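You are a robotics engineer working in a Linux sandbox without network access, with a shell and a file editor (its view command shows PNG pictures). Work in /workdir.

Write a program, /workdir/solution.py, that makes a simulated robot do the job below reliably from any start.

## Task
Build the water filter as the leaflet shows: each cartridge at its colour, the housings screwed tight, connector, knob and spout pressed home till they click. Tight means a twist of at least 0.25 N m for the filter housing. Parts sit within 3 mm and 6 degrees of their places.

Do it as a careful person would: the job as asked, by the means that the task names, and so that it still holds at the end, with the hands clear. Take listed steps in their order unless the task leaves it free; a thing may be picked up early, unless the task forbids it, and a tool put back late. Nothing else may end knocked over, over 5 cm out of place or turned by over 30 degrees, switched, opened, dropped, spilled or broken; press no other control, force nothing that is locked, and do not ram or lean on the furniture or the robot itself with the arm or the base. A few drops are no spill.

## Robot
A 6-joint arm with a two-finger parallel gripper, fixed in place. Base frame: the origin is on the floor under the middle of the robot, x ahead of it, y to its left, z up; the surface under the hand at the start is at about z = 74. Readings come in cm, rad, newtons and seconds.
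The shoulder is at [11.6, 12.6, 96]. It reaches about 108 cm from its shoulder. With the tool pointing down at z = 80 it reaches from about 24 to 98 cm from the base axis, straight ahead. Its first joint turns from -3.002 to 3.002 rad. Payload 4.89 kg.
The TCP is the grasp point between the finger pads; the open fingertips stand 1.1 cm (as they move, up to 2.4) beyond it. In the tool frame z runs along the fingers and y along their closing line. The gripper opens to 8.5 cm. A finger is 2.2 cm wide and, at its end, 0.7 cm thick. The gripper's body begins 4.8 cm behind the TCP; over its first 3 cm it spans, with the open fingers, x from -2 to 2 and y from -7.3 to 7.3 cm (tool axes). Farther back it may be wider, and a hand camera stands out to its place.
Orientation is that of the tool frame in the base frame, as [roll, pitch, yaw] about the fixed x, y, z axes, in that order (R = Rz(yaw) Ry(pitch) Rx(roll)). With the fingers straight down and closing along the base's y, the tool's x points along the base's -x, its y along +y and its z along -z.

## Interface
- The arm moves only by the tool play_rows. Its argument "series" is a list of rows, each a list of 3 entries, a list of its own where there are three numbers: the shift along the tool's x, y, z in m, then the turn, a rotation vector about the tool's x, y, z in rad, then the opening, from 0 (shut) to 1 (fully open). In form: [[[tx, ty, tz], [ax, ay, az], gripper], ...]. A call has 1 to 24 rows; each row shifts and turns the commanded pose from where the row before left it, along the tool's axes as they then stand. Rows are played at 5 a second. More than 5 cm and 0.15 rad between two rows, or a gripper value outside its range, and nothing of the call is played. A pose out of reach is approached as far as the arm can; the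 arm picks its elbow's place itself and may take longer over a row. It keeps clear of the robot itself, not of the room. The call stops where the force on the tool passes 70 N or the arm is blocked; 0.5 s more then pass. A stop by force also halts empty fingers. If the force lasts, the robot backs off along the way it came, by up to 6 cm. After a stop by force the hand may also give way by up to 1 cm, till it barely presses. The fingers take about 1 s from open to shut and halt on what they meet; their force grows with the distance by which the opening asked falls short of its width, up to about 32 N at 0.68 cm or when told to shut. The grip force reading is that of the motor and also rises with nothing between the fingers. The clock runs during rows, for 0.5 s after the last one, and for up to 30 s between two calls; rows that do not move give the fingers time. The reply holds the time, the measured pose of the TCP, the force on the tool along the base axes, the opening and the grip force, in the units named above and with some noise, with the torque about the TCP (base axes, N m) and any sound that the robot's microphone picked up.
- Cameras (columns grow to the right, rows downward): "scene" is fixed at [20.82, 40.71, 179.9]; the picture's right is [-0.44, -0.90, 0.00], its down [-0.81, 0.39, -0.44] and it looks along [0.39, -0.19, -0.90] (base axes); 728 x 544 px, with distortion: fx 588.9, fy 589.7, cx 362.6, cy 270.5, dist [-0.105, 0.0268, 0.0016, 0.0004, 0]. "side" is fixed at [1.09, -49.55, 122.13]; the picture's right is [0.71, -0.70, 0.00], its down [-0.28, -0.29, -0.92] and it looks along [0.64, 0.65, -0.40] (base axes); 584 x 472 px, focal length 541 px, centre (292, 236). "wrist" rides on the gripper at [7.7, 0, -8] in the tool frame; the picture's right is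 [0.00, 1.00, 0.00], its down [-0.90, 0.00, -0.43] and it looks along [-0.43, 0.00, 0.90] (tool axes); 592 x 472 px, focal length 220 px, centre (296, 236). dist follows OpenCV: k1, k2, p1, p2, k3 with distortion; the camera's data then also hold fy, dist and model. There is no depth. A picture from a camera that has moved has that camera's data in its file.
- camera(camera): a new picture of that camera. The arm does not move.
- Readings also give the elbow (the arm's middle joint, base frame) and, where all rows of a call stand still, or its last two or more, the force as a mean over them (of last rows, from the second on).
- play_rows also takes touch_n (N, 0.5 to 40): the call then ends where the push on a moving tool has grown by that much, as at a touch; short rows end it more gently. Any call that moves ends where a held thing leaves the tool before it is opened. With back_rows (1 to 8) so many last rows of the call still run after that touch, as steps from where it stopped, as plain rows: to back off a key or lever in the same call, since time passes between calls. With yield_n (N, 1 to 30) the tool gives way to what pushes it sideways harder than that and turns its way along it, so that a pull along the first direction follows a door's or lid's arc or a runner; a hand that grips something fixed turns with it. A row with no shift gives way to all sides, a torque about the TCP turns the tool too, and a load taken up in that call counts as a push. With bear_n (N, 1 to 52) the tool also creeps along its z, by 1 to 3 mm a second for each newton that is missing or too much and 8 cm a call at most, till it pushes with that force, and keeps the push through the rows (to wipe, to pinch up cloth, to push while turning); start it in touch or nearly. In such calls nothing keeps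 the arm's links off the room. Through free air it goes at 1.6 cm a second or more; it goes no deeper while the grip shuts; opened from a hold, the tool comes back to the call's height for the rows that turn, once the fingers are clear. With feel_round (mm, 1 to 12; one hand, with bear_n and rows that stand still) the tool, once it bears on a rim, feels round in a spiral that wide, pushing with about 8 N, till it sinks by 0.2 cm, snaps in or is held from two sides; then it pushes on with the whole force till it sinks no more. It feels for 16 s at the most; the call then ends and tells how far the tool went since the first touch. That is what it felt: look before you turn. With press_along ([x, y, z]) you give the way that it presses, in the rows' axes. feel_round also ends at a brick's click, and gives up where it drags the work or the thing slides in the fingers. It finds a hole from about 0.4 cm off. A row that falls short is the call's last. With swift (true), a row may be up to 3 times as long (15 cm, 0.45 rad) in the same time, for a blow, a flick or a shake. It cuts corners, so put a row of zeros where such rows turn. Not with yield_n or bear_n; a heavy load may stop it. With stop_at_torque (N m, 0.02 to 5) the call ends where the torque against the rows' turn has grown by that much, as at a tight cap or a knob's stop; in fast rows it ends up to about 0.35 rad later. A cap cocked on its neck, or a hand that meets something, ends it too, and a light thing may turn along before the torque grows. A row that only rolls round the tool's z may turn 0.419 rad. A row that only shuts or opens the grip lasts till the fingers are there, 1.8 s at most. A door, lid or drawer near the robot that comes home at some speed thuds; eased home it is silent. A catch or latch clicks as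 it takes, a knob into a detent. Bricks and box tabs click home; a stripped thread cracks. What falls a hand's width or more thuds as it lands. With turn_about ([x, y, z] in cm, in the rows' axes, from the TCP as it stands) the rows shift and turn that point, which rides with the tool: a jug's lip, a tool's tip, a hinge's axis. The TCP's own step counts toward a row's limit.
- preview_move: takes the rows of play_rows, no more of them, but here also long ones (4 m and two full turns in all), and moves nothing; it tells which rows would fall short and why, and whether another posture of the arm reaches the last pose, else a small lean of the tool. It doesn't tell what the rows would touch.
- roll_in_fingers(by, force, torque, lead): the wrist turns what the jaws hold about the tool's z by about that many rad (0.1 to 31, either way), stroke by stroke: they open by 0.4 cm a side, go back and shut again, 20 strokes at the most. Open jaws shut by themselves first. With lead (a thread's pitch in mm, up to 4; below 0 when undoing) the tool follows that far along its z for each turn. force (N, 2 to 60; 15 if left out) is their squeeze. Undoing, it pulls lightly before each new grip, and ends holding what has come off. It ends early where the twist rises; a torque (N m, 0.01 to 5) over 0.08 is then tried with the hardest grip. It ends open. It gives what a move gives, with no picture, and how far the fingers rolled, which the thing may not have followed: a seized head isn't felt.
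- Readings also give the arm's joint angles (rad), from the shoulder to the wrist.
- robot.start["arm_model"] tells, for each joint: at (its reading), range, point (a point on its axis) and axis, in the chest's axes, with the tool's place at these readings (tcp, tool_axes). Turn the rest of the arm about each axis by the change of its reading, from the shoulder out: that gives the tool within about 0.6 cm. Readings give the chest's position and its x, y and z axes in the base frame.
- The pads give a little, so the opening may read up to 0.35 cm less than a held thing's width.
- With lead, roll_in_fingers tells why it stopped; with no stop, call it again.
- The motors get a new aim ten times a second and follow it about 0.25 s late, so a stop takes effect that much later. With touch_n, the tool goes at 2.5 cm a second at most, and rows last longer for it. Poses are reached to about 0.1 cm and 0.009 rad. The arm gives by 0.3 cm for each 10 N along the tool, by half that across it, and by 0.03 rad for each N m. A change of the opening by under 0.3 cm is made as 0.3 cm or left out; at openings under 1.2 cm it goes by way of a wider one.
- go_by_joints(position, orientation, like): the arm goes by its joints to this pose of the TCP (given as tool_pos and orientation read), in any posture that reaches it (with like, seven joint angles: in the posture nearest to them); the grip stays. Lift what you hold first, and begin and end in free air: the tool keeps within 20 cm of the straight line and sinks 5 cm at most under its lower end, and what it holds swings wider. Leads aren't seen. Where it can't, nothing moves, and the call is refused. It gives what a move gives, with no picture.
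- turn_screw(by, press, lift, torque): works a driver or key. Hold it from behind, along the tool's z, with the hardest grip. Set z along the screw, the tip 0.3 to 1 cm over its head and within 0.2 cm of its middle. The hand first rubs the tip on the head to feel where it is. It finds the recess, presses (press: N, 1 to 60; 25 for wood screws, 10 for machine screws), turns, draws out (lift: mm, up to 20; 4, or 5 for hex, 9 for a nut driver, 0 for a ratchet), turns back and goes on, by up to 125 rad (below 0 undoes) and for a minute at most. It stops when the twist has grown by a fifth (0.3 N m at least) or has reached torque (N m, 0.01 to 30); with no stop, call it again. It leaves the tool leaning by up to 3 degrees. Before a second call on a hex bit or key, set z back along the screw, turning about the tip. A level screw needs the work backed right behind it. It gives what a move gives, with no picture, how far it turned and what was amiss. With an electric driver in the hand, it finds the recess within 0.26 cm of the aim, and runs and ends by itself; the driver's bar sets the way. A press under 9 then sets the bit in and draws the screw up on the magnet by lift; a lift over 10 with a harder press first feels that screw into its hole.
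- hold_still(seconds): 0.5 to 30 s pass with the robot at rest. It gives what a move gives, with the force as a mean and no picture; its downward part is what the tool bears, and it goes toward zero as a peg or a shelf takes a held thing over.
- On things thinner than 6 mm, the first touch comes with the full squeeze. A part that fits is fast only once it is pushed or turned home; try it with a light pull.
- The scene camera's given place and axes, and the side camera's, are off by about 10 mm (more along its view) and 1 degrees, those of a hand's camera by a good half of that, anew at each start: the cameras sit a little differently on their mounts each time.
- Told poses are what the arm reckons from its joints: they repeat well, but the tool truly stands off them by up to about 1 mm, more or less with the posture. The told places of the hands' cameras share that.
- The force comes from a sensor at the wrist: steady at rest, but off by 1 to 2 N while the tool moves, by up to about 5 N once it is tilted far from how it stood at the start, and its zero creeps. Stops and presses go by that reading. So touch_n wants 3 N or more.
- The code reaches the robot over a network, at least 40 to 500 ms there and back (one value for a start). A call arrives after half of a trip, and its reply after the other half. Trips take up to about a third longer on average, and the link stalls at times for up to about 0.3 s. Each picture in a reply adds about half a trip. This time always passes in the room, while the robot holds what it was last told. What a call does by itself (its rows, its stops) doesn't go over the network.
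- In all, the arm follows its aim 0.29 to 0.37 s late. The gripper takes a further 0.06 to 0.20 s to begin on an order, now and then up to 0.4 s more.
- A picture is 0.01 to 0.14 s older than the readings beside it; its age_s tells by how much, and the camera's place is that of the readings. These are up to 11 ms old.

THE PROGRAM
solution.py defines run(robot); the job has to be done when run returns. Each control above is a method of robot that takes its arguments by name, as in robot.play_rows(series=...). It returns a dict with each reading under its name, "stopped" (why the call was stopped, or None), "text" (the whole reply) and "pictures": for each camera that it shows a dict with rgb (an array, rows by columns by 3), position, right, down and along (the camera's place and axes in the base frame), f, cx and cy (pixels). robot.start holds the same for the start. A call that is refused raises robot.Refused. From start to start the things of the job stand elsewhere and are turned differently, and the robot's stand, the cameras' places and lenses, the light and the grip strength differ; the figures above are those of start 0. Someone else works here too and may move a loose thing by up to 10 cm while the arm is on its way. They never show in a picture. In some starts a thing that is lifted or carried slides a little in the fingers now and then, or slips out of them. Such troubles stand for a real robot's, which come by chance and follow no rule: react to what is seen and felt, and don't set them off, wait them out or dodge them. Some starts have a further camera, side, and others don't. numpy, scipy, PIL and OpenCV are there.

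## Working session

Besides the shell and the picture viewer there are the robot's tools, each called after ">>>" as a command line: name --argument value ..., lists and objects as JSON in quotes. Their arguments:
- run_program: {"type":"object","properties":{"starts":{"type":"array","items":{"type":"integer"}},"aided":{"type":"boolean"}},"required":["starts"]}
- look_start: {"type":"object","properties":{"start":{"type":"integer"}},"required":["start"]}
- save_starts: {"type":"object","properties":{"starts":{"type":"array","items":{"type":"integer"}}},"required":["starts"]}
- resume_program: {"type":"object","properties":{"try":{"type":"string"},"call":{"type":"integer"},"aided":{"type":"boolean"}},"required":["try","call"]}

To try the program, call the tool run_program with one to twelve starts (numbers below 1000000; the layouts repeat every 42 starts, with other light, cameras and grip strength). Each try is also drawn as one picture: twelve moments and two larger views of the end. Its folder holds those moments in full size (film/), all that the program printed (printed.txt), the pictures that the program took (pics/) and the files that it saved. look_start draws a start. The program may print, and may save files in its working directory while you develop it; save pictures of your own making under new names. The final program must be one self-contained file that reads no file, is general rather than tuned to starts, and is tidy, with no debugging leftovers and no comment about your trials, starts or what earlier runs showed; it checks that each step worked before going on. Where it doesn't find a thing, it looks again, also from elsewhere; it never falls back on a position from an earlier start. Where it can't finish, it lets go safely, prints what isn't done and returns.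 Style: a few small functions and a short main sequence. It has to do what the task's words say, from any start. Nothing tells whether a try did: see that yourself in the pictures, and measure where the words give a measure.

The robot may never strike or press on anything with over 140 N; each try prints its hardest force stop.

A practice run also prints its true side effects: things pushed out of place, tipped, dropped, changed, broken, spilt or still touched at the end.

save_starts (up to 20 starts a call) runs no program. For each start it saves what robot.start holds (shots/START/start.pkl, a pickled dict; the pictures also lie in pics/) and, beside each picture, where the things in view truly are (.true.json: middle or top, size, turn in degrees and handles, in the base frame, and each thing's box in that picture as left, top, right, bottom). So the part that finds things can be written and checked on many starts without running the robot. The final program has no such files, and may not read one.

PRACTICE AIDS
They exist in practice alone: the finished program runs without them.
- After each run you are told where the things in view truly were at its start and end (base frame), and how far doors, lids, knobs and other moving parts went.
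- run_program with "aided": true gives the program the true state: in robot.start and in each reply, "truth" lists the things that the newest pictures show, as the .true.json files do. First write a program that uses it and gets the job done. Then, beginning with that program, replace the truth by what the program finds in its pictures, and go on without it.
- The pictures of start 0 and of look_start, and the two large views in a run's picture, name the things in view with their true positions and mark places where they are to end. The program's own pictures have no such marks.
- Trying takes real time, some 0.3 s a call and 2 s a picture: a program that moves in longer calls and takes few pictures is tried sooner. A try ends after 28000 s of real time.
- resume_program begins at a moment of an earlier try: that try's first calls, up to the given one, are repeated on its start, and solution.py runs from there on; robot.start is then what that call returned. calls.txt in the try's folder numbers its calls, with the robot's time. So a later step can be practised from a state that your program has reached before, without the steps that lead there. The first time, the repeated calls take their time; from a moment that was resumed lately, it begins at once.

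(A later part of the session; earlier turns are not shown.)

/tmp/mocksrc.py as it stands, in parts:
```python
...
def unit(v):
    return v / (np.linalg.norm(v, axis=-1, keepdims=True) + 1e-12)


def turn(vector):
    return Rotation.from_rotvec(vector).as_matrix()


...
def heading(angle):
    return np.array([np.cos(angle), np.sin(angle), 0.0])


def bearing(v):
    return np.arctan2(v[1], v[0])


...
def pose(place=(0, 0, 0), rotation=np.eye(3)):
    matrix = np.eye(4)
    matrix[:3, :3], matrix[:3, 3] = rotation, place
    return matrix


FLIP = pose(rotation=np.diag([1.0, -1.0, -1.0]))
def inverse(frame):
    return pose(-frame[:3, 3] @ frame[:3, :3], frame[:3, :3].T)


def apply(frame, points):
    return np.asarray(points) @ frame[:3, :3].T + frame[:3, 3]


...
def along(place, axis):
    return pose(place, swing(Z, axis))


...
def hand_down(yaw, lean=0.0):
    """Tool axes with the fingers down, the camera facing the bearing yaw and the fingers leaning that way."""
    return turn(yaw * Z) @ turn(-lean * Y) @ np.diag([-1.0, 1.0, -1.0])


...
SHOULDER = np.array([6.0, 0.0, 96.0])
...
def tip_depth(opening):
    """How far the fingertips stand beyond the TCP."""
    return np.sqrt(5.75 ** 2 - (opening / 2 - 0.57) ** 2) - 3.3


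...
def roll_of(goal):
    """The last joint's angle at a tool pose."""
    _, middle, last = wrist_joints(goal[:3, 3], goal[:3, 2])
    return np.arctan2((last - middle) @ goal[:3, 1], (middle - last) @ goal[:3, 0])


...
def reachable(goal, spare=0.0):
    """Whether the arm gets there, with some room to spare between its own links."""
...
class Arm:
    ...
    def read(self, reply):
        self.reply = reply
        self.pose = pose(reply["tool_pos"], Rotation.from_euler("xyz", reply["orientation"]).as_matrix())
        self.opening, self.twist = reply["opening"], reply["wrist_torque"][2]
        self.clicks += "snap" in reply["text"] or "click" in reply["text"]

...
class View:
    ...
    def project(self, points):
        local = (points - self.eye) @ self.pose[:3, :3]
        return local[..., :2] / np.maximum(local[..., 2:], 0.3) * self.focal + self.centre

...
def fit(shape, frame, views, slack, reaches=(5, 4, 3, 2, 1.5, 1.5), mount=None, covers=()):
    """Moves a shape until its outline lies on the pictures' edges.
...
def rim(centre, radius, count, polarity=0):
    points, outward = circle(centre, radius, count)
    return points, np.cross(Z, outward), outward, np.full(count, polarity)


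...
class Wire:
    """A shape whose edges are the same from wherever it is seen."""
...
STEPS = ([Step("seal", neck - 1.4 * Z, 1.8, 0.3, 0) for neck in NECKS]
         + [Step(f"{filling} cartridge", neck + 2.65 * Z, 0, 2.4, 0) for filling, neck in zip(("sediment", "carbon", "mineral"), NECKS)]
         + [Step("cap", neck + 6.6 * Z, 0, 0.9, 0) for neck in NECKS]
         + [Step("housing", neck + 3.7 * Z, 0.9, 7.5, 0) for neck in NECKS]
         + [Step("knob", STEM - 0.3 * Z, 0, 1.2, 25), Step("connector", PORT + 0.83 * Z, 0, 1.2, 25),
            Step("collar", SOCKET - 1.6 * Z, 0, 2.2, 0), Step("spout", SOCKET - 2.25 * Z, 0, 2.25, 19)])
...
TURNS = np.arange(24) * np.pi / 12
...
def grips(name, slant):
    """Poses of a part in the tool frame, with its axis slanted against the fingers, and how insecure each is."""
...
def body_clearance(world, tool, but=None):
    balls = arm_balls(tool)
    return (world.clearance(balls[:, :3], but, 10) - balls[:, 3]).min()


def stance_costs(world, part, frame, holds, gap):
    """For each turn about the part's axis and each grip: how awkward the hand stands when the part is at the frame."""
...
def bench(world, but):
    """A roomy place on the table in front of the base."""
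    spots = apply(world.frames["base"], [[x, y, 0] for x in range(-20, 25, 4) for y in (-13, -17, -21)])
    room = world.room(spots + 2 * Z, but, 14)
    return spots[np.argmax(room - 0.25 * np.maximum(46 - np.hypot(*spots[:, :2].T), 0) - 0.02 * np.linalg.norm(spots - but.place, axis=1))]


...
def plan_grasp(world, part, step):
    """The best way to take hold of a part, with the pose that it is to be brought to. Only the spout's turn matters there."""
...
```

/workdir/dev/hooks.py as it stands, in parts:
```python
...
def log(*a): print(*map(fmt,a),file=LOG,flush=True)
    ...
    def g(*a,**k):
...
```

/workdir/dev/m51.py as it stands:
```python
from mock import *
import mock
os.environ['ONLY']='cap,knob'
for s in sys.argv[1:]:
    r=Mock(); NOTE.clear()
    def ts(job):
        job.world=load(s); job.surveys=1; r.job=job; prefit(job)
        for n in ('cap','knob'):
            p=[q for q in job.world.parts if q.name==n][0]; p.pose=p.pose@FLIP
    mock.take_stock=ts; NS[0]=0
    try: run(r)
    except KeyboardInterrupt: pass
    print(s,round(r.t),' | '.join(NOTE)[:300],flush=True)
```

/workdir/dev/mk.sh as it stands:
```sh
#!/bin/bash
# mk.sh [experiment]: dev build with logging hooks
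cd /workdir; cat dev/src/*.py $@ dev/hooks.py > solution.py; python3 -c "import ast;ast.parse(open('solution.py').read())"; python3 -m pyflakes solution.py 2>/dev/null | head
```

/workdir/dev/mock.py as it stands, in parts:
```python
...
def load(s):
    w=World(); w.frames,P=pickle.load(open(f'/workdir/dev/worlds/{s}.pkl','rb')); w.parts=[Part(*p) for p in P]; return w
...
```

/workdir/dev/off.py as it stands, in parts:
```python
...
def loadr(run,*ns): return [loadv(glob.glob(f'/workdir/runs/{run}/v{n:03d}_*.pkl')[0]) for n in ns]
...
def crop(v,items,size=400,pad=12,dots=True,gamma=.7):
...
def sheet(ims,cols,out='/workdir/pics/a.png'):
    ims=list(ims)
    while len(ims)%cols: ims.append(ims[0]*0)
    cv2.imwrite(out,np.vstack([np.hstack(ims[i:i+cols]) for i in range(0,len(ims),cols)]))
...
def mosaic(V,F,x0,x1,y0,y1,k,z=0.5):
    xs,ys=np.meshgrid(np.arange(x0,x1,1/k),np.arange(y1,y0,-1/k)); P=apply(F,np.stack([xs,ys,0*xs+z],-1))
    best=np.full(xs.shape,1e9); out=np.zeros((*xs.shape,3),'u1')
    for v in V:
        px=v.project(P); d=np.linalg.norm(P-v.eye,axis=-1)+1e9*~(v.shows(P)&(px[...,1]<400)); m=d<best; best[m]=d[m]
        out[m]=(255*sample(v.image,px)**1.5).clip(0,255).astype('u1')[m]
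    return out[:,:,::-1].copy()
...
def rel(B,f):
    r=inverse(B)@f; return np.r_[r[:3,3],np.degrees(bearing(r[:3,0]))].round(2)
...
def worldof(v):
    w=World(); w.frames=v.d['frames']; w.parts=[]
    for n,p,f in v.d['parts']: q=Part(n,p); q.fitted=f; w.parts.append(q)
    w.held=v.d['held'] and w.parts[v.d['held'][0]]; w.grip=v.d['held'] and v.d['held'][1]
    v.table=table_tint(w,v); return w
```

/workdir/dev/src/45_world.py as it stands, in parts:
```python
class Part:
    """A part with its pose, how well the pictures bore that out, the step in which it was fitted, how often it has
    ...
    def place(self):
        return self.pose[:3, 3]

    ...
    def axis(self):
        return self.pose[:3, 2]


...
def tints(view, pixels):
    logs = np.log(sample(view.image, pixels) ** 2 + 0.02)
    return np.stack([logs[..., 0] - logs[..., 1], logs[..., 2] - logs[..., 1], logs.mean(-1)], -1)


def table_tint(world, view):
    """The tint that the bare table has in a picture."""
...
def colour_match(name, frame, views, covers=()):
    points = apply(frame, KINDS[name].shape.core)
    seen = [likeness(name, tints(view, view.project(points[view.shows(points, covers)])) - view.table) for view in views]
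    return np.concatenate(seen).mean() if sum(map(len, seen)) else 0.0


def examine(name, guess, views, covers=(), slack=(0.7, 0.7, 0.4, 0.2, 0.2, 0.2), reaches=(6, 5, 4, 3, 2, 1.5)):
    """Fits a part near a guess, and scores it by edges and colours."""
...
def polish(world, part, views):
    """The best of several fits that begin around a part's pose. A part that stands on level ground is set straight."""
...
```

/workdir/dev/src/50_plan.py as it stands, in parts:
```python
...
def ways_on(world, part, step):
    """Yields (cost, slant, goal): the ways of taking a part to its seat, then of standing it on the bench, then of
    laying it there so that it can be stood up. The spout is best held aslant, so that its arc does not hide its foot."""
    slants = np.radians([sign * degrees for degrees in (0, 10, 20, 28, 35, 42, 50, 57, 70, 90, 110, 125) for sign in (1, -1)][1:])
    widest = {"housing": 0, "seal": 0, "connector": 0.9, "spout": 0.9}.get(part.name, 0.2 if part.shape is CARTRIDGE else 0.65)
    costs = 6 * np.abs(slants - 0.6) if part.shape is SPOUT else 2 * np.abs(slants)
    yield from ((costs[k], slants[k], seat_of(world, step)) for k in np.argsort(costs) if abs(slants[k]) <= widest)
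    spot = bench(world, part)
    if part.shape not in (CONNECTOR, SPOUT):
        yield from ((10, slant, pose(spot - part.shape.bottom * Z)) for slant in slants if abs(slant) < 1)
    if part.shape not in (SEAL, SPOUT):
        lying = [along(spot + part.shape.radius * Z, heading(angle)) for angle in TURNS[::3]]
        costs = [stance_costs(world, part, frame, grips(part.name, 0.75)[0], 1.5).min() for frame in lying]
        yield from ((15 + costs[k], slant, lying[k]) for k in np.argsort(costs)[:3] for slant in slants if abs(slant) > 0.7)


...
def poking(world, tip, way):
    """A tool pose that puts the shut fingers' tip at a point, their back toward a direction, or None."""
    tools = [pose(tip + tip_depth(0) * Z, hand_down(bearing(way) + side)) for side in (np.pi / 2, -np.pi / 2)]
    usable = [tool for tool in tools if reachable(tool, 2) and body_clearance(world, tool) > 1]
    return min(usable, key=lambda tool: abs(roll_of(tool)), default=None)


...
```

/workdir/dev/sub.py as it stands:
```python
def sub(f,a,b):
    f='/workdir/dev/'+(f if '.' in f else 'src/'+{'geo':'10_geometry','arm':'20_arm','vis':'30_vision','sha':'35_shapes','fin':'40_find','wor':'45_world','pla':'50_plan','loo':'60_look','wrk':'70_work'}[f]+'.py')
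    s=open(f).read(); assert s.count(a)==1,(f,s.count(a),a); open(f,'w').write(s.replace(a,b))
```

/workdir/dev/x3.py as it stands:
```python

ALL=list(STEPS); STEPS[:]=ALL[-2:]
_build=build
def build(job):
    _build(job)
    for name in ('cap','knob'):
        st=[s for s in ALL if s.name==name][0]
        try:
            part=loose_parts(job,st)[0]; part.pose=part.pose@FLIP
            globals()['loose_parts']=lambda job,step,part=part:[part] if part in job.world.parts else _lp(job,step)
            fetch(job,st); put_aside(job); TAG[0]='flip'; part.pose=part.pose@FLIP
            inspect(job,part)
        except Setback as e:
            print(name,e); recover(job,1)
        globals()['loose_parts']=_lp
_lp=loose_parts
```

```bash
cd /workdir/dev; pkill -f m51.py; sed -i "s/if time.time()-t>6 or g.tool is None: print('   plan'.*/NOTE.append(f'({time.time()-t:.0f}s {g.cost:.0f})') if time.time()-t>6 or g.tool is None else 0/" mock.py; python3 - <<'EOF'
s=open('m51.py').read()
s=s.replace("os.environ['ONLY']='cap,knob'","os.environ['ONLY']='cap,knob'; STEPS[:]=STEPS[:7]+STEPS[12:13]")
s=s.replace("p=[q for q in job.world.parts if q.name==n][0]; p.pose=p.pose@FLIP","for p in [q for q in job.world.parts if q.name==n]: p.pose=p.pose@pose([0,0,p.shape.top+p.shape.bottom])@FLIP")
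open('m51.py','w').write(s)
EOF
(timeout 400 python3 m51.py 0 1 & timeout 400 python3 m51.py 2 3; wait) | cut -c1-300 | head -12
```

```text
The filter is built.
0 235 cap:lie c25 b-125 l55 | cap:lie c25 b-125 l55 | cap:lie c24 b-125 l55 | cap:seat c8 b-35 l55 | knob:lie c24 b-125 l55 | knob:seat c7 b-35 l55
The filter is built.
2 265 cap:lie c24 b-125 l55 | cap:lie c26 b-125 l55 | cap:lie c25 b-125 l55 | cap:seat c8 b-35 l55 | knob:lie c26 b-125 l55 | knob:up c17 b50 l40
The filter is built.
3 236 cap:lie c24 b-125 l55 | cap:lie c26 b-125 l55 | cap:lie c25 b-125 l55 | cap:seat c8 b-35 l55 | knob:lie c25 b-125 l55 | knob:seat c7 b-35 l55
   SETBACK nudge knob the knob lies where it can't be gripped
   SETBACK nudge knob the knob lies where it can't be gripped
   SETBACK nudge knob the knob lies where it can't be gripped
1 288 cap:lie c24 b-125 l55 | cap:lie c24 b-125 l55 | cap:lie c25 b-125 l55 | cap:seat c8 b-35 l55 | (1s inf) | (1s inf) | (1s inf) | (1s inf) | (1s inf) | (1s inf) | (1s inf) | (1s inf) | (1s inf) | (1s inf) | (1s inf)
```

```bash
cd /workdir/dev; python3 - <<'EOF'
from sub import sub
sub('pla','''    tools = [pose(tip + tip_depth(0) * Z, hand_down(bearing(way) + side)) for side in (np.pi / 2, -np.pi / 2)]
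    usable = [tool for tool in tools if reachable(tool, 2) and body_clearance(world, tool) > 1]
    return min(usable, key=lambda tool: abs(roll_of(tool)), default=None)
''','''    for lean in (0, 0.3, 0.6):
        leaning = turn(lean * np.cross(heading(bearing(tip - SHOULDER)), Z))
        tools = [pose(tip, leaning @ hand_down(bearing(way) + side)) @ pose(-tip_depth(0) * Z) for side in (np.pi / 2, -np.pi / 2)]
        usable = [tool for tool in tools if reachable(tool, 2) and body_clearance(world, tool) > 1]
        if usable:
            return min(usable, key=lambda tool: abs(roll_of(tool)))
    return None
''')
sub('pla','''        yield from ((15 + costs[k], slant, lying[k]) for k in np.argsort(costs)[:3] for slant in slants if abs(slant) > 0.7)
''','''        yield from ((15 + min(costs[k], 9), slant, lying[k]) for k in np.argsort(costs)[:3] for slant in slants if abs(slant) > 0.7)
        yield from ((30, np.pi + slant, pose(spot + part.shape.top * Z) @ FLIP) for slant in slants if abs(slant) < 0.7)
''')
sub('pla','''    laying it there so that it can be stood up. The spout is best held aslant, so that its arc does not hide its foot."""''','''    laying it there so that it can be stood up, then of taking it there upside down. The spout is best held aslant, so
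    that its arc does not hide its foot."""''')
EOF
timeout 400 python3 m51.py 1 | cut -c1-300 | head -5; ./mk.sh x3.py
```

```text
   SETBACK fit_part knob the knob could not be taken the right way up
   SETBACK fit_part knob the knob could not be taken the right way up
   SETBACK pick knob a move was cut short (the arm fell short)
1 659 cap:lie c24 b-125 l55 | cap:lie c24 b-125 l55 | cap:lie c25 b-125 l55 | cap:seat c8 b-35 l55 | (7s 31) | knob:lie c31 b-180 l0 | knob:lie c31 b-180 l0 | knob:lie c31 b-180 l0 | knob:lie c31 b-180 l0 | knob:lie c31 b-180 l0 | knob:lie c31 b-180 l0 | knob:lie c31 b-180 l0 | knob:lie c31 b180 l0 cat: x3.py: No such file or directory
```

```bash
cd /workdir/dev; cat > m52.py <<'EOF'
from mock import *
w=load(1); p=[q for q in w.parts if q.name=='knob'][0]
spot=bench(w,p); print(spot,p.place,w.frames['base'][2,3])
for dz in (0,-.05,.1):
  p.pose=pose(spot+(p.shape.top+dz)*Z)@FLIP
  for sl in (125,-125):
    h,c=grips('knob',np.radians(sl)); a=stance_costs(w,p,p.pose,h,1.5)
    print(dz,sl,len(h),np.isfinite(a).any(0).sum(),a.min().round(1),[round(float((a.min(0)+stance_costs(w,p,along(spot+p.shape.radius*Z,heading(t)),h,.8).min(0)).min()),1) for t in TURNS[::3]])
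print([round(float(stance_costs(w,p,along(spot+p.shape.radius*Z,heading(t)),grips('knob',.75)[0],1.5).min()),1) for t in TURNS[::3]])
EOF
timeout 200 python3 m52.py
```

```text
[43.07  8.91 73.9 ] [64.95 -4.46 75.74] 73.86582789385342
0 125 38 8 3.5 [inf, inf, 5.2, 5.5, inf, 5.4, 5.0, inf]
0 -125 38 0 inf [inf, inf, inf, inf, inf, inf, inf, inf]
-0.05 125 38 8 3.5 [inf, inf, 5.2, 5.5, inf, 5.4, 5.0, inf]
-0.05 -125 38 0 inf [inf, inf, inf, inf, inf, inf, inf, inf]
0.1 125 38 10 3.4 [inf, inf, 5.1, 5.5, inf, 5.3, 5.0, inf]
0.1 -125 38 0 inf [inf, inf, inf, inf, inf, inf, inf, inf]
[2.4, 2.0, inf, 2.7, inf, inf, 2.1, 2.0]
```

```bash
cd /workdir/dev; python3 - <<'EOF'
from sub import sub
sub('pla','''        yield from ((15 + min(costs[k], 9), slant, lying[k]) for k in np.argsort(costs)[:3] for slant in slants if abs(slant) > 0.7)
''','''        yield from ((15 + costs[k], slant, lying[k]) for k in np.argsort(costs) for slant in slants if abs(slant) > 0.7 and costs[k] < 15)
''')
EOF
timeout 400 python3 m51.py 1 | cut -c1-300 | head -5; ./mk.sh dev/x3.py
```

```text
   SETBACK fit_part knob the knob could not be taken the right way up
   SETBACK fit_part knob the knob could not be taken the right way up
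   SETBACK pick knob a move was cut short (the arm fell short)
1 659 cap:lie c24 b-125 l55 | cap:lie c24 b-125 l55 | cap:lie c25 b-125 l55 | cap:seat c8 b-35 l55 | (6s 31) | knob:lie c31 b-180 l0 | knob:lie c31 b-180 l0 | knob:lie c31 b-180 l0 | knob:lie c31 b-180 l0 | knob:lie c31 b-180 l0 | knob:lie c31 b-180 l0 | knob:lie c31 b-180 l0 | knob:lie c31 b180 l0 
```

>>> run_program --starts '[13,14,15,16,28,36]' --aided true

```text
start 13: the program ran to its end; ended at 187 s after 99 calls; force stops 0; side effects: none; picture: runs/017_start13/film.png
truly, at the start (base frame, cm): filter base middle [58.9, 23.5, 76.6], turned -89.0 degrees; housing seal middle [53.0, 63.5, 75.9], turned -90.0 degrees; sediment cartridge middle [68.3, 60.5, 79.2], turned 84.0 degrees; end cap middle [68.2, 44.2, 75.1], turned 11.0 degrees; housing seal middle [53.0, 56.5, 75.9], turned -90.0 degrees; carbon cartridge middle [65.8, 50.9, 79.2], turned 103.0 degrees; end cap middle [61.0, 56.5, 75.6], turned -90.0 degrees; housing seal middle [53.0, 49.5, 75.9], turned -90.0 degrees; mineral cartridge middle [70.9, 73.8, 75.8], turned -2.0 degrees; end cap middle [32.6, 47.4, 74.6], turned -128.0 degrees; spout collar middle [47.6, 24.9, 74.6], turned 14.0 degrees; filter housing middle [68.5, -3.9, 77.7], turned -84.0 degrees; filter housing middle [77.9, -7.9, 76.7], turned 110.0 degrees; filter housing middle [65.7, -14.2, 77.7], turned 4.0 degrees; hose connector middle [49.1, -2.9, 75.9], turned 115.0 degrees; filter spout middle [56.3, -17.5, 82.9], turned -90.0 degrees
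truly, at the end (base frame, cm): filter base middle [58.9, 23.5, 76.6], turned -89.0 degrees; housing seal middle [53.0, 63.5, 75.9], turned -90.0 degrees; sediment cartridge middle [68.3, 60.5, 79.2], turned 84.0 degrees; end cap middle [68.2, 44.2, 75.1], turned 11.0 degrees; housing seal middle [53.0, 56.5, 75.9], turned -90.0 degrees; carbon cartridge middle [65.8, 50.9, 79.2], turned 103.0 degrees; end cap middle [61.0, 56.5, 75.6], turned -90.0 degrees; housing seal middle [53.0, 49.5, 75.9], turned -90.0 degrees; mineral cartridge middle [70.9, 73.8, 75.8], turned -2.0 degrees; end cap middle [32.6, 47.4, 74.6], turned -128.0 degrees; spout collar middle [47.6, 24.9, 74.6], turned 14.0 degrees; filter housing middle [68.5, -3.9, 77.7], turned -84.0 degrees; filter housing middle [77.9, -7.9, 76.7], turned 110.0 degrees; filter housing middle [65.7, -14.2, 77.7], turned 4.0 degrees; hose connector middle [49.1, -2.9, 75.9], turned 115.0 degrees; filter spout middle [56.3, -17.5, 82.9], turned -90.0 degrees
80  the collar is no longer there
95  the collar is no longer there
110  the collar is no longer there
124  the collar is no longer there
139  the collar is no longer there
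154  the collar is no longer there
169  the collar is no longer there
184  the collar is no longer there
Stopped because the collar is no longer there.
Not done: collar, spout.
end 186 cpu 81

start 14: the program ran to its end; ended at 471 s after 264 calls; force stops 0; side effects: none; picture: runs/017_start14/film.png
truly, at the start (base frame, cm): filter base middle [58.0, 19.3, 76.6], turned -94.0 degrees; housing seal middle [53.0, 58.5, 75.9], turned -90.0 degrees; sediment cartridge middle [69.0, 52.9, 79.2], turned 105.0 degrees; end cap middle [43.6, 34.8, 74.6], turned -162.0 degrees; housing seal middle [53.0, 51.5, 75.9], turned -90.0 degrees; carbon cartridge middle [72.4, 46.1, 79.2], turned 115.0 degrees; end cap middle [61.0, 51.5, 75.6], turned -90.0 degrees; housing seal middle [53.0, 44.5, 75.9], turned -90.0 degrees; mineral cartridge middle [77.7, 55.1, 78.2], turned -12.0 degrees; end cap middle [36.3, 51.9, 74.6], turned 6.0 degrees; spout collar middle [45.8, 1.4, 74.6], turned 127.0 degrees; filter housing middle [67.4, -7.4, 77.7], turned -5.0 degrees; filter housing middle [69.0, -14.5, 79.9], turned -90.0 degrees; filter housing middle [79.1, -19.3, 76.7], turned 81.0 degrees; hose connector middle [49.3, -4.8, 75.9], turned 91.0 degrees; filter spout middle [56.3, -22.5, 82.9], turned -90.0 degrees
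truly, at the end (base frame, cm): filter base middle [58.0, 19.3, 76.6], turned -94.0 degrees; housing seal middle [53.0, 58.5, 75.9], turned -90.0 degrees; sediment cartridge middle [69.0, 52.9, 79.2], turned 105.0 degrees; end cap middle [37.6, 28.7, 74.6], turned 60.0 degrees; housing seal middle [53.0, 51.5, 75.9], turned -90.0 degrees; carbon cartridge middle [72.4, 46.1, 79.2], turned 115.0 degrees; end cap middle [61.0, 51.5, 75.6], turned -90.0 degrees; housing seal middle [53.0, 44.5, 75.9], turned -90.0 degrees; mineral cartridge middle [77.7, 55.1, 78.2], turned -12.0 degrees; end cap middle [36.3, 51.9, 74.6], turned 6.0 degrees; spout collar middle [58.8, 7.3, 77.4], turned 138.0 degrees; filter housing middle [67.4, -7.4, 77.8], turned -5.0 degrees; filter housing middle [69.0, -14.5, 79.9], turned -90.0 degrees; filter housing middle [79.1, -19.3, 76.7], turned 81.0 degrees; hose connector middle [49.3, -4.6, 75.9], turned 101.0 degrees; filter spout middle [56.0, 7.4, 84.8], turned -94.0 degrees
465  the knob could not be taken the right way up
knob the knob could not be taken the right way up
The filter is built.
end 471 cpu 84

start 15: the program ran to its end; ended at 431 s after 181 calls; force stops 0; side effects: none; picture: runs/017_start15/film.png
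truly, at the start (base frame, cm): filter base middle [63.4, 13.3, 76.6], turned -78.0 degrees; housing seal middle [58.0, 53.5, 75.9], turned -90.0 degrees; sediment cartridge middle [77.8, 41.2, 79.2], turned 43.0 degrees; end cap middle [39.6, 43.5, 74.6], turned 171.0 degrees; housing seal middle [58.0, 46.5, 75.9], turned -90.0 degrees; carbon cartridge middle [67.8, 38.6, 79.2], turned -126.0 degrees; end cap middle [66.0, 46.5, 75.6], turned -90.0 degrees; housing seal middle [58.0, 39.5, 75.9], turned -90.0 degrees; mineral cartridge middle [81.5, 63.5, 75.8], turned 152.0 degrees; end cap middle [56.5, 62.1, 74.6], turned 8.0 degrees; spout collar middle [87.6, -17.7, 74.6], turned -156.0 degrees; filter housing middle [74.0, -11.7, 79.9], turned -90.0 degrees; filter housing middle [74.0, -19.5, 79.9], turned -90.0 degrees; filter housing middle [74.0, -27.3, 79.9], turned -90.0 degrees; hose connector middle [51.1, -12.6, 74.9], turned -31.0 degrees; filter spout middle [61.3, -27.5, 82.9], turned -90.0 degrees
truly, at the end (base frame, cm): filter base middle [63.4, 13.3, 76.6], turned -78.0 degrees; housing seal middle [58.0, 53.5, 75.9], turned -90.0 degrees; sediment cartridge middle [77.8, 41.2, 79.2], turned 43.0 degrees; end cap middle [38.6, 28.3, 74.6], turned 32.0 degrees; housing seal middle [58.0, 46.5, 75.9], turned -90.0 degrees; carbon cartridge middle [67.8, 38.6, 79.2], turned -126.0 degrees; end cap middle [66.0, 46.5, 75.6], turned -90.0 degrees; housing seal middle [58.0, 39.5, 75.9], turned -90.0 degrees; mineral cartridge middle [81.5, 63.5, 75.8], turned 152.0 degrees; end cap middle [56.5, 62.1, 74.6], turned 8.0 degrees; spout collar middle [67.5, 1.9, 77.4], turned 140.0 degrees; filter housing middle [74.0, -11.7, 79.9], turned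 -90.0 degrees; filter housing middle [74.0, -19.5, 79.9], turned -90.0 degrees; filter housing middle [74.0, -27.3, 79.9], turned -90.0 degrees; hose connector middle [51.1, -12.6, 74.9], turned -31.0 degrees; filter spout middle [64.8, 1.3, 84.8], turned -78.0 degrees
The filter is built.
end 430 cpu 71

start 16: the program ran to its end; ended at 483 s after 211 calls; force stops 0; side effects: none; picture: runs/017_start16/film.png
truly, at the start (base frame, cm): filter base middle [56.3, 19.9, 76.6], turned -96.0 degrees; housing seal middle [53.0, 58.5, 75.9], turned -90.0 degrees; sediment cartridge middle [78.4, 48.1, 75.8], turned 92.0 degrees; end cap middle [59.7, 68.1, 74.6], turned 93.0 degrees; housing seal middle [53.0, 51.5, 75.9], turned -90.0 degrees; carbon cartridge middle [63.2, 45.6, 79.2], turned -168.0 degrees; end cap middle [61.0, 51.5, 75.6], turned -90.0 degrees; housing seal middle [53.0, 44.5, 75.9], turned -90.0 degrees; mineral cartridge middle [75.3, 57.6, 78.2], turned 28.0 degrees; end cap middle [68.0, 20.3, 74.6], turned -100.0 degrees; spout collar middle [78.0, -11.8, 74.6], turned 40.0 degrees; filter housing middle [69.0, -6.7, 79.9], turned -90.0 degrees; filter housing middle [69.0, -14.5, 79.9], turned -90.0 degrees; filter housing middle [77.1, -24.1, 77.3], turned 0.0 degrees; hose connector middle [55.6, -2.0, 75.1], turned 74.0 degrees; filter spout middle [56.3, -22.5, 82.9], turned -90.0 degrees
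truly, at the end (base frame, cm): filter base middle [56.3, 19.9, 76.6], turned -96.0 degrees; housing seal middle [53.0, 58.5, 75.9], turned -90.0 degrees; sediment cartridge middle [78.4, 48.1, 75.8], turned 92.0 degrees; end cap middle [59.7, 68.1, 74.6], turned 93.0 degrees; housing seal middle [53.0, 51.5, 75.9], turned -90.0 degrees; carbon cartridge middle [63.2, 45.6, 79.2], turned -168.0 degrees; end cap middle [61.0, 51.5, 75.6], turned -90.0 degrees; housing seal middle [53.0, 44.5, 75.9], turned -90.0 degrees; mineral cartridge middle [75.3, 57.6, 78.2], turned 28.0 degrees; end cap middle [36.4, 29.5, 74.6], turned -102.0 degrees; spout collar middle [56.7, 7.9, 77.4], turned -34.0 degrees; filter housing middle [69.0, -6.7, 79.9], turned -90.0 degrees; filter housing middle [69.0, -14.5, 79.9], turned -90.0 degrees; filter housing middle [77.1, -24.1, 77.3], turned 0.0 degrees; hose connector middle [55.6, -2.0, 75.1], turned 73.0 degrees; filter spout middle [54.0, 8.1, 84.8], turned -96.0 degrees
110  a move was cut short (stopped in row 4: the held thing left the tool; 
455  a move was cut short (stopped in row 4: the held thing left the tool; 
knob a move was cut short (stopped in row 4: the held thing left the tool; the commanded pose is now the measured one)
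The filter is built.
end 482 cpu 76

start 28: the program ran to its end; ended at 246 s after 123 calls; force stops 0; side effects: none; picture: runs/017_start28/film.png
truly, at the start (base frame, cm): filter base middle [40.8, 55.2, 76.6], turned -40.0 degrees; housing seal middle [8.4, 77.4, 75.9], turned -39.0 degrees; sediment cartridge middle [34.5, 89.0, 78.2], turned 144.0 degrees; end cap middle [9.3, 86.4, 75.2], turned 144.0 degrees; housing seal middle [13.8, 73.0, 75.9], turned -39.0 degrees; carbon cartridge middle [29.3, 80.9, 79.2], turned -39.0 degrees; end cap middle [18.8, 79.1, 75.6], turned -39.0 degrees; housing seal middle [19.2, 68.5, 75.9], turned -39.0 degrees; mineral cartridge middle [29.3, 94.7, 78.2], turned -158.0 degrees; end cap middle [22.3, 56.6, 74.6], turned -51.0 degrees; spout collar middle [46.5, 31.2, 74.6], turned -21.0 degrees; filter housing middle [73.0, 48.2, 76.7], turned 133.0 degrees; filter housing middle [73.2, 38.5, 79.9], turned -45.0 degrees; filter housing middle [78.7, 33.0, 79.9], turned -45.0 degrees; hose connector middle [53.9, 35.2, 75.9], turned -108.0 degrees; filter spout middle [69.9, 23.9, 82.9], turned -45.0 degrees
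truly, at the end (base frame, cm): 
238  there is nowhere to look from
knob there is nowhere to look from
The filter is built.
end 245 cpu 63

start 36: the program ran to its end; ended at 363 s after 155 calls; force stops 0; side effects: none; picture: runs/017_start36/film.png
truly, at the start (base frame, cm): filter base middle [42.7, 47.6, 76.6], turned -49.0 degrees; housing seal middle [11.3, 74.5, 75.9], turned -47.0 degrees; sediment cartridge middle [27.7, 80.4, 79.2], turned -47.0 degrees; end cap middle [26.1, 87.8, 75.6], turned -90.0 degrees; housing seal middle [16.1, 69.4, 75.9], turned -47.0 degrees; carbon cartridge middle [32.8, 77.2, 79.2], turned -13.0 degrees; end cap middle [21.9, 74.9, 75.6], turned -47.0 degrees; housing seal middle [20.9, 64.3, 75.9], turned -47.0 degrees; mineral cartridge middle [9.9, 85.0, 78.2], turned 177.0 degrees; end cap middle [21.2, 50.6, 74.6], turned -154.0 degrees; spout collar middle [41.7, 32.0, 74.6], turned -136.0 degrees; filter housing middle [67.7, 37.0, 79.9], turned -45.0 degrees; filter housing middle [80.8, 37.4, 76.7], turned -127.0 degrees; filter housing middle [75.8, 28.9, 77.7], turned -28.0 degrees; hose connector middle [59.6, 24.0, 75.9], turned -86.0 degrees; filter spout middle [69.9, 16.8, 82.9], turned -45.0 degrees
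truly, at the end (base frame, cm): filter base middle [42.7, 47.6, 76.6], turned -49.0 degrees; housing seal middle [11.3, 74.5, 75.9], turned -47.0 degrees; sediment cartridge middle [27.7, 80.4, 79.2], turned -47.0 degrees; end cap middle [26.1, 87.8, 75.6], turned -90.0 degrees; housing seal middle [16.1, 69.4, 75.9], turned -47.0 degrees; carbon cartridge middle [32.8, 77.2, 79.2], turned -13.0 degrees; end cap middle [21.9, 74.9, 75.6], turned -47.0 degrees; housing seal middle [20.9, 64.3, 75.9], turned -47.0 degrees; mineral cartridge middle [9.9, 85.0, 78.2], turned 177.0 degrees; end cap middle [19.1, 42.9, 74.6], turned -50.0 degrees; spout collar middle [51.8, 39.6, 77.4], turned -140.0 degrees; filter housing middle [67.6, 37.0, 79.9], turned -45.0 degrees; filter housing middle [80.8, 37.4, 76.7], turned -127.0 degrees; filter housing middle [75.8, 28.8, 77.8], turned -16.0 degrees; hose connector middle [58.9, 23.0, 75.9], turned -118.0 degrees; filter spout middle [49.8, 37.8, 84.8], turned -48.0 degrees
The filter is built.
end 362 cpu 64
```

```bash
cd /workdir; head -8 runs/017_start13/log.txt | cut -c1-260; for s in 14 15 16 28 36; do echo "== $s"; awk '/inspect spout/{f=1} /DONE spout/{print;f=0} f' runs/017_start$s/log.txt | grep -v "base\|picked\|grasp" | cut -c1-135 | sed 's/stopped in row.*//'; done
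```

```text
0.00 find_base
15.40 cal 0.94 [7.46 0.15 -8.23]
15.40 survey
38.60 stock [7.45 0.22 -8.20] ['base', 'seal board', 'spout board', 'leaflet', 'basket', 'wall'] hous0.76 hous0.75 hous0.68 sedi0.75 carb0.91 mine0.79 cap0.94 cap0.92 cap0.88 seal0.94 seal0.93 seal0.91 knob0.83 conn0.87 coll0.75 spou0.67
73.80 #16 inspect collar True 0.82 [-1.71 -11.29 0.62] moved [0.01 0.03 -0.03] err[-0.05 0.02 -0.08] t0/0
73.80 grasp 4 s cost 1.59 slant -0.00 lean 0.00 gap 1.50 seats True roll -0.00
80.30 SETBACK pick the collar is no longer there
80.30 recover
== 14
107.00 #22 inspect spout True 0.63 [41.59 4.39 1.05] moved [-0.02 -0.05 -0.03] err[-0.05 -0.01 -0.18] t4/4
121.90 #24 inhand 0.67 0.67 [0.02 -0.01 -0.02] deg 0.22 err[-0.02 -0.06 -0.08] t0/0
125.90 #25 inhand 0.68 0.68 [0.01 0.01 0.00] deg 0.10 err[-0.04 0.00 -0.07] t0/0
132.90 tapped in short 1.36 [-0.01 -0.03 -1.36]
    138.00 insert_spout touch=19 at [12.02 0.97 16.43] F [2.30 0.60 0.50] Tz -0.04 w 1.15 heard: snap 
138.00 inserted short 0.10
140.80 DONE spout err[-0.06 -0.01 -0.18] t0/0 
== 15
133.80 #22 inspect spout True 0.57 [40.09 -7.41 1.05] moved [-0.05 0.01 -0.12] err[0.07 0.01 -0.03] t4/4
152.10 #24 inhand 0.68 0.65 [0.12 0.01 -0.01] deg 0.36 err[0.07 -0.06 -0.00] t1/1
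157.10 #25 inhand 0.57 0.65 [0.02 -0.02 -0.10] deg 0.27 err[0.03 -0.06 0.04] t0/0
    165.60 tap_in touch=5 at [11.97 1.03 18.49] F [-0.30 1.70 1.50] Tz -0.10 w 1.17 
169.90 tapped in short 1.39 [-0.05 -0.02 -1.39]
    175.60 insert_spout touch=19 at [12.01 1.04 16.52] F [1.30 1.00 3.00] Tz 0.01 w 1.17 heard: snap 
175.60 inserted short 0.14
179.40 DONE spout err[0.05 0.03 -0.06] t0/0 
== 16
191.50 #31 inspect spout True 0.57 [41.86 7.35 1.06] moved [0.05 -0.13 0.01] err[0.04 -0.06 -0.12] t4/4
211.30 #33 inhand 0.61 0.58 [0.14 -0.04 -0.06] deg 0.80 err[0.07 -0.09 -0.08] t1/0
216.20 #34 inhand 0.64 0.62 [-0.05 0.05 0.03] deg 0.27 err[0.04 -0.09 -0.14] t0/1
224.10 tapped in short 1.33 [-0.06 -0.00 -1.33]
    230.00 insert_spout touch=19 at [11.98 1.04 16.46] F [0.40 -2.10 1.20] Tz 0.17 w 1.15 heard: snap 
230.00 inserted short 0.05
233.60 DONE spout err[0.06 -0.08 -0.11] t0/0 
== 28
114.00 #22 inspect spout True 0.63 [42.60 -1.74 1.02] moved [-0.22 -0.00 0.04] err[-0.01 -0.08 -0.16] t4/4
129.80 #24 inhand 0.71 0.64 [0.16 -0.04 -0.08] deg 0.82 err[0.04 -0.14 -0.11] t0/0
134.20 #25 inhand 0.66 0.67 [-0.04 0.01 0.01] deg 0.16 err[0.03 -0.07 -0.09] t0/1
    140.10 tap_in touch=5 at [11.97 1.03 18.50] F [1.40 4.60 -1.60] Tz -0.10 w 1.16 
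143.90 tapped in short 1.36 [-0.09 -0.08 -1.36]
    149.30 insert_spout touch=19 at [12.00 0.99 16.47] F [0.70 4.70 -0.30] Tz -0.12 w 1.16 heard: snap 
149.30 inserted short 0.05
152.40 DONE spout err[-0.00 -0.04 -0.16] t0/0 
== 36
125.90 #22 inspect spout True 0.60 [40.62 3.53 1.10] moved [0.02 0.20 0.09] err[-0.10 -0.03 -0.24] t4/4
144.10 #24 inhand 0.68 0.64 [0.07 -0.03 -0.06] deg 0.56 err[-0.01 -0.01 -0.15] t0/1
149.00 #25 inhand 0.63 0.55 [0.30 0.00 -0.11] deg 1.40 err[-0.01 -0.07 -0.13] t2/1
    156.00 tap_in touch=5 at [11.99 1.05 18.64] F [0.10 1.40 0.50] Tz -0.09 w 1.16 
    159.70 tap_in touch=5 at [11.91 0.87 18.56] F [0.20 1.70 -0.30] Tz -0.10 w 1.16 
    163.50 tap_in touch=5 at [11.93 1.19 18.66] F [0.00 1.70 0.70] Tz -0.11 w 1.16 
    167.30 tap_in touch=5 at [12.10 0.98 18.56] F [-0.20 1.40 -1.10] Tz -0.09 w 1.16 
171.60 tapped in short 1.37 [-0.18 0.02 -1.37]
    178.00 insert_spout touch=19 at [11.96 0.91 16.47] F [0.50 -1.80 0.30] Tz -0.06 w 1.16 heard: snap 
178.00 inserted short 0.05
181.80 DONE spout err[-0.02 0.04 -0.18] t0/0 
```

```bash
cd /workdir/dev; cat > m53.py <<'EOF'
from off import *
V=loadr('017_start13',15,16,17); w=worldof(V[-1]); [worldof(v) for v in V]
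p=[q for q in w.parts if q.name=='collar'][0]; slack=(0.1, 0.1, 0.04, 0.01, 0.01, 0.01)
print([round(colour_match('collar',p.pose,[v]),2) for v in V],[round(examine('collar',p.pose,[v],[],slack,(3,2)).score,2) for v in V])
for v in V: print((tints(v,v.project(apply(p.pose,p.shape.core)))-v.table).mean(0),v.table)
ims=[crop(v,[(p.shape,p.pose)],260,30,False) for v in V]
for s,n in (('15',None),('16',None),('36',None),('14',None)):
    for f in sorted(glob.glob(f'/workdir/runs/017_start{s}/v*_inspect.pkl')):
        pass
sheet(ims+[cv2.resize(V[2].rgb[:,:,::-1],(260,260))],4)
EOF
timeout 100 python3 m53.py; cd ..; for s in 14 28; do echo "== $s"; awk '/DONE spout/{f=1} f' runs/017_start$s/log.txt | grep -v "base\|picked\|^    \|set_down" | cut -c1-130 | head -$((s==14?22:8)); done
```

```text
[np.float64(0.9), np.float64(0.92), np.float64(0.15)] [np.float64(0.79), np.float64(0.82), np.float64(0.3)]
[-0.151  0.193  0.36 ] [ 0.266 -0.29  -1.327]
[-0.177  0.216  0.532] [ 0.263 -0.282 -1.231]
[-0.031  0.067 -0.363] [ 0.263 -0.282 -1.17 ]
== 14
140.80 DONE spout err[-0.06 -0.01 -0.18] t0/0 

146.90 #28 inspect cap True 0.90 [-14.50 -15.41 0.49] moved [0.00 0.00 -0.30] err[-0.04 -0.01 -0.23] t180/0
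146.90 grasp 1 s cost 24.33 slant -125.00 lean 55.00 gap 1.50 seats False roll -0.54
167.10 #30 inhand 0.67 0.67 [0.05 0.00 0.02] deg 1.80 err[-0.00 0.17 -0.01] t92/90
179.40 #32 inspect cap True 0.77 [-7.82 -23.86 0.64] moved [-2.92 -0.01 -1.68] err[-0.03 -0.08 -0.10] t0/180
179.40 grasp 1 s cost 0.34 slant -0.00 lean 0.00 gap 1.50 seats True roll -0.07
191.80 put_aside
194.50 #34 inhand 0.50 0.64 [0.04 0.00 -0.22] deg 0.36 err[0.00 -0.03 0.08] t0/180
205.30 #36 inspect cap True 0.82 [-8.01 -20.98 0.50] moved [0.01 0.05 -0.36] err[-0.03 -0.00 -0.24] t180/180
212.70 #38 inspect knob True 0.93 [28.61 3.88 1.83] moved [-0.00 0.02 -0.09] 
212.70 grasp 1 s cost 24.75 slant -125.00 lean 55.00 gap 1.50 seats False roll 2.31
236.20 #40 inhand 0.17 0.18 [0.00 0.00 0.00] deg 0.00 
249.90 #42 inspect knob True 0.78 [7.91 -20.59 1.47] moved [0.41 0.01 -0.12] 
249.90 grasp 2 s cost 18.33 slant -90.00 lean 19.38 gap 1.50 seats False roll 1.47
271.80 #44 inhand 0.43 0.42 [-0.00 0.00 -0.03] deg 0.51 
283.00 #46 inspect knob True 0.79 [8.10 -20.79 1.43] moved [0.20 -0.10 -0.09] 
283.00 grasp 2 s cost 17.52 slant -90.00 lean 9.84 gap 1.50 seats False roll -0.78
298.80 #48 inhand 0.41 0.44 [-0.04 -0.00 -0.05] deg 1.19 
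310.00 #50 inspect knob True 0.79 [7.85 -21.01 1.33] moved [-0.02 0.19 -0.21] 
310.00 grasp 2 s cost 17.51 slant -90.00 lean 9.26 gap 1.50 seats False roll -0.78
326.00 #52 inhand 0.53 0.52 [-0.04 0.00 -0.06] deg 1.43 
== 28
152.40 DONE spout err[-0.00 -0.04 -0.16] t0/0 

158.90 #28 inspect cap True 0.88 [-15.01 -10.95 0.48] moved [0.07 -0.01 -0.21] err[0.03 -0.01 -0.22] t180/0
158.90 grasp 2 s cost 24.39 slant -125.00 lean 55.00 gap 1.50 seats False roll 1.78
184.40 #30 inhand 0.42 0.60 [0.04 -0.01 -0.02] deg 0.62 err[-0.07 0.13 0.05] t91/90
197.10 #32 inspect cap True 0.72 [-15.86 -20.95 2.39] moved [0.13 -0.07 0.06] err[0.05 0.06 0.08] t91/90
197.10 grasp 1 s cost 5.73 slant -35.00 lean 56.88 gap 1.50 seats True roll -0.03
211.30 put_aside
```

View /workdir/pics/a.png

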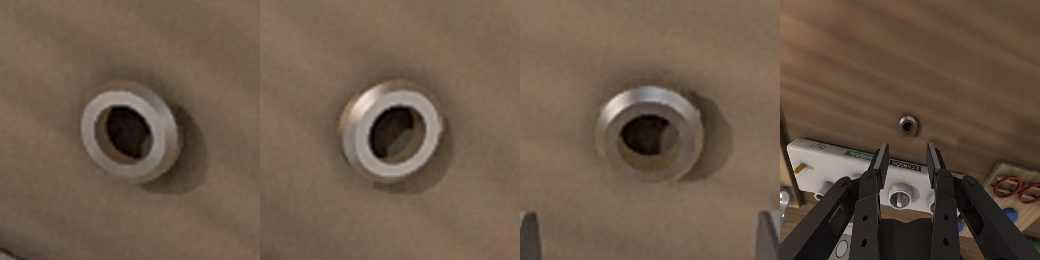

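```bash
cd /workdir/dev; cat > m54.py <<'EOF'
from off import *
ims=[]
def last(run,name):
    L=[l for l in open(f'/workdir/runs/{run}/log.txt') if f'inspect {name}' in l]
    return [int(l.split()[1][1:]) for l in L]
def show(run,n,name):
    V=loadr(run,n-1,n); w=worldof(V[1]); P=[q for q in w.parts if q.name==name]
    p=min(P,key=lambda q:np.linalg.norm(q.place[:2]-(V[0].eye+V[1].eye)[:2]/2))
    ims.extend(crop(v,[(p.shape,p.pose)],170,9,False) for v in V)
for run,name,k in (('017_start14','cap',0),('017_start14','cap',-1),('017_start15','cap',-1),('017_start36','cap',-1),('017_start14','knob',0),('017_start14','knob',2),('017_start15','knob',-1),('017_start36','knob',-1),('017_start15','cap',1),('017_start28','cap',1),('017_start15','knob',1),('017_start36','knob',1)):
    n=last(run,name); print(run,name,n); show(run,n[k],name)
sheet(ims,8)
EOF
timeout 100 python3 m54.py | sort -u
```

```text
017_start14 cap [28, 32, 36]
017_start14 knob [38, 42, 46, 50, 54, 58, 62, 66, 70]
017_start15 cap [28, 32, 36]
017_start15 knob [38, 42, 46, 50, 54]
017_start28 cap [28, 32, 36]
017_start36 cap [28, 32, 36]
017_start36 knob [38, 42, 46]
```

View /workdir/pics/a.png

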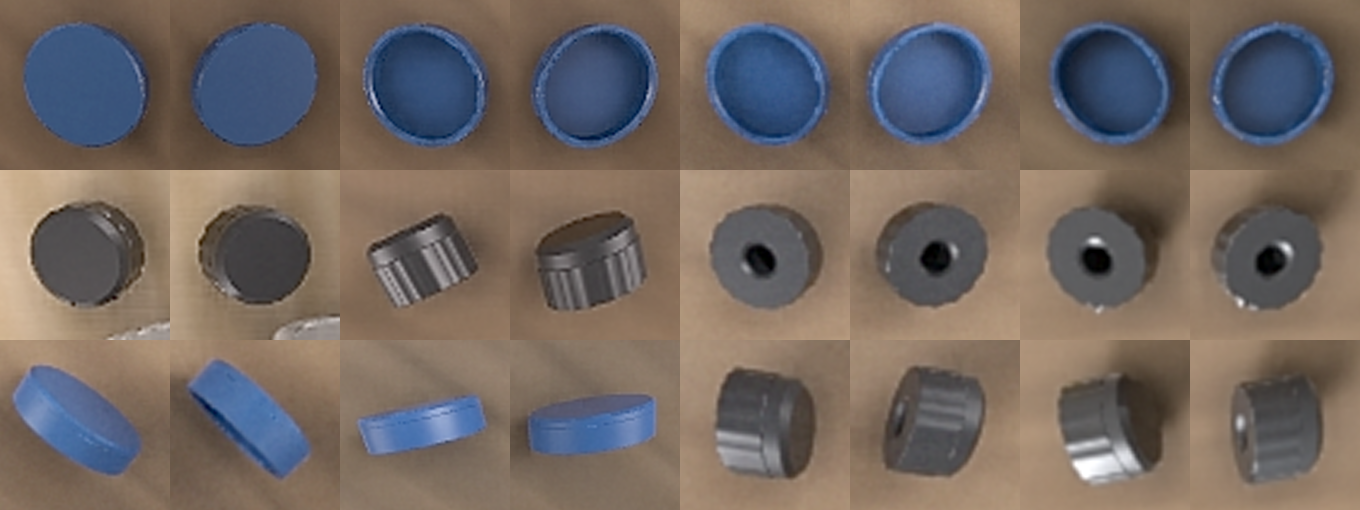

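```bash
cd /workdir/dev; cat > m55.py <<'EOF'
from off import *
R={'cap':(1.8,1.87,1.93),'knob':(.36,.42)}
res={}
for d in sorted(glob.glob('/workdir/runs/01[67]_start*')):
    L=[l.split() for l in open(d+'/log.txt') if ' inspect cap True' in l or ' inspect knob True' in l]
    for l in L:
        n,name=int(l[1][1:]),l[3]; run=os.path.basename(d)
        V=loadr(run,n-1,n); w=worldof(V[1]); worldof(V[0]); P=[q for q in w.parts if q.name==name]
        p=min(P,key=lambda q:np.linalg.norm(q.place[:2]-(V[0].eye+V[1].eye)[:2]/2)); w.parts.remove(p)
        p=polish(w,p,V)
        if abs(p.axis[2])<.7: continue
        face=p.pose@pose((p.shape.top if p.axis[2]>0 else p.shape.bottom)*Z)@(pose() if p.axis[2]>0 else FLIP)
        m=[fit(Wire(rim(0*Z,r,32,1)),face,V,(.05,.05,.1,.002,.002,.002),(2,1.5))[1] for r in R[name]]
        res.setdefault((name,run[:3]),[]).append(np.round(m,2))
        if run[:3]=='017': print(run,n,name,np.round(m,2),end=' | ')
print()
for k,v in res.items():
    if k[1]=='016': print(k,len(v),np.max(v,0),np.mean(v,0))
EOF
timeout 500 python3 m55.py; cat > m56.py <<'EOF'
from off import *
V=loadr('017_start14',45,46); w=worldof(V[1]); worldof(V[0]); p=[q for q in w.parts if q.name=='knob'][0]
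w.parts.remove(p); q=polish(w,p,V); w.parts.append(p); print(q.place,q.axis,q.score)
for f in (q.pose,along([*q.place[:2],w.frames['base'][2,3]+1.32],unit(q.axis*[1,1,0]))):
    p.pose=f; g=plan_grasp(w,p,STEPS[12]); print(g.cost,g.seats)
    print([float(stance_costs(w,p,f,grips('knob',np.radians(s))[0],1.5).min().round(1)) for s in (35,-35,42,-42,50,-50,57,-57,70,-70)])
V=loadr('017_start28',36); w=worldof(V[0]); print([(q.name[:4],q.place.round(0)) for q in w.parts if q.name=='knob'],V[0].d['mount'][:3,3])
EOF
timeout 200 python3 m56.py; tail -5 ../runs/017_start28/log.txt | cut -c1-200
```

```text
017_start14 28 cap [0.   0.   0.05] | 017_start14 36 cap [0.09 0.5  0.94] | 017_start14 38 knob [0. 0.] | 017_start15 28 cap [0.01 0.01 0.1 ] | 017_start15 36 cap [0.03 0.53 0.94] | 017_start15 38 knob [0.   0.01] | 017_start15 50 knob [0.81 0.89] | 017_start15 54 knob [0.75 0.72] | 017_start16 37 cap [0.   0.01 0.1 ] | 017_start16 41 cap [0.   0.   0.16] | 017_start16 49 cap [0.26 0.45 0.54] | 017_start16 51 knob [0. 0.] | 017_start28 28 cap [0.   0.01 0.14] | 017_start28 36 cap [0.23 0.5  0.67] | 017_start36 28 cap [0.   0.01 0.2 ] | 017_start36 36 cap [0.47 0.52 0.73] | 017_start36 38 knob [0. 0.] | 017_start36 46 knob [1.   0.69] | 
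('cap', '016') 36 [0.1  0.31 0.44] [0.01  0.044 0.136]
('knob', '016') 11 [0.04 0.03] [0.005 0.005]
[36.719 12.647 75.279] [ 0.728  0.676 -0.11 ] 0.7883468739014864
17.521455423215105 False
[inf, inf, 3.1, inf, 2.0, 3.8, 1.5, 2.4, 0.7, 1.4]
7.747647754717972 True
[3.4, inf, 2.2, inf, 1.5, 2.6, 1.0, 1.8, 0.4, 1.1]
[('knob', array([66., 87., 75.]))] [ 7.287  0.326 -8.751]
228.90 #36 inspect cap True 0.74 [-16.20 -20.97 0.52] moved [-0.08 0.14 -0.60] 
235.50 search_near
238.50 SETBACK search_near there is nowhere to look from
238.50 recover
242.30 withdraw
```

```bash
cd /workdir/dev; grep stock ../runs/017_start{28,36}/log.txt | cut -c1-330; cat > m57.py <<'EOF'
from off import *
V=loadr('017_start28',*range(1,15)); w=worldof(loadr('017_start28',15)[0])
for v in V: v.table=table_tint(w,v)
B=w.frames['base']; print({k:rel(B,f) for k,f in w.frames.items()})
print([(q.name[:4],apply(inverse(B),q.place).round(0)) for q in w.parts if q.name=='knob'])
g=w.frames['spout board']@pose([-5,-1,1.9]); w.parts=[q for q in w.parts if q.name!='knob']
q=polish(w,Part('knob',g),V); print(q.score,apply(inverse(B),q.place))
cv2.imwrite('/workdir/pics/a.png',mosaic(V,B,-60,70,-35,45,8))
EOF
timeout 200 python3 m57.py
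```

```text
../runs/017_start28/log.txt:40.60 stock [7.29 0.33 -8.75] ['base', 'seal board', 'spout board', 'leaflet', 'basket', 'wall'] hous0.81 hous0.78 hous0.76 sedi0.69 carb0.89 mine0.83 cap0.94 cap0.94 cap0.91 seal0.95 seal0.94 seal0.93 knob0.96 conn0.88 coll0.85 spou0.62
../runs/017_start36/log.txt:48.50 stock [6.96 0.27 -7.88] ['base', 'seal board', 'spout board', 'leaflet', 'basket', 'wall'] hous0.79 hous0.73 hous0.71 sedi0.73 carb0.85 mine0.81 cap0.92 cap0.92 cap0.84 seal0.90 seal0.90 seal0.88 knob0.79 conn0.82 coll0.77 spou0.62
{'base': array([ 0.,  0.,  0., -0.]), 'seal board': array([-32.3 ,   3.9 ,  -0.01,   1.01]), 'spout board': array([34.78,  0.35,  0.01, -4.48]), 'leaflet': array([ 2.17, 15.68,  0.13, -4.73]), 'basket': array([60.33, -0.96, -0.06, -4.47]), 'wall': array([-64.24,   0.4 ,  -0.01,  -4.96])}
[('knob', array([-1., 41.,  1.]))]
0.670200602898982 [29.687 -0.243  1.894]
```

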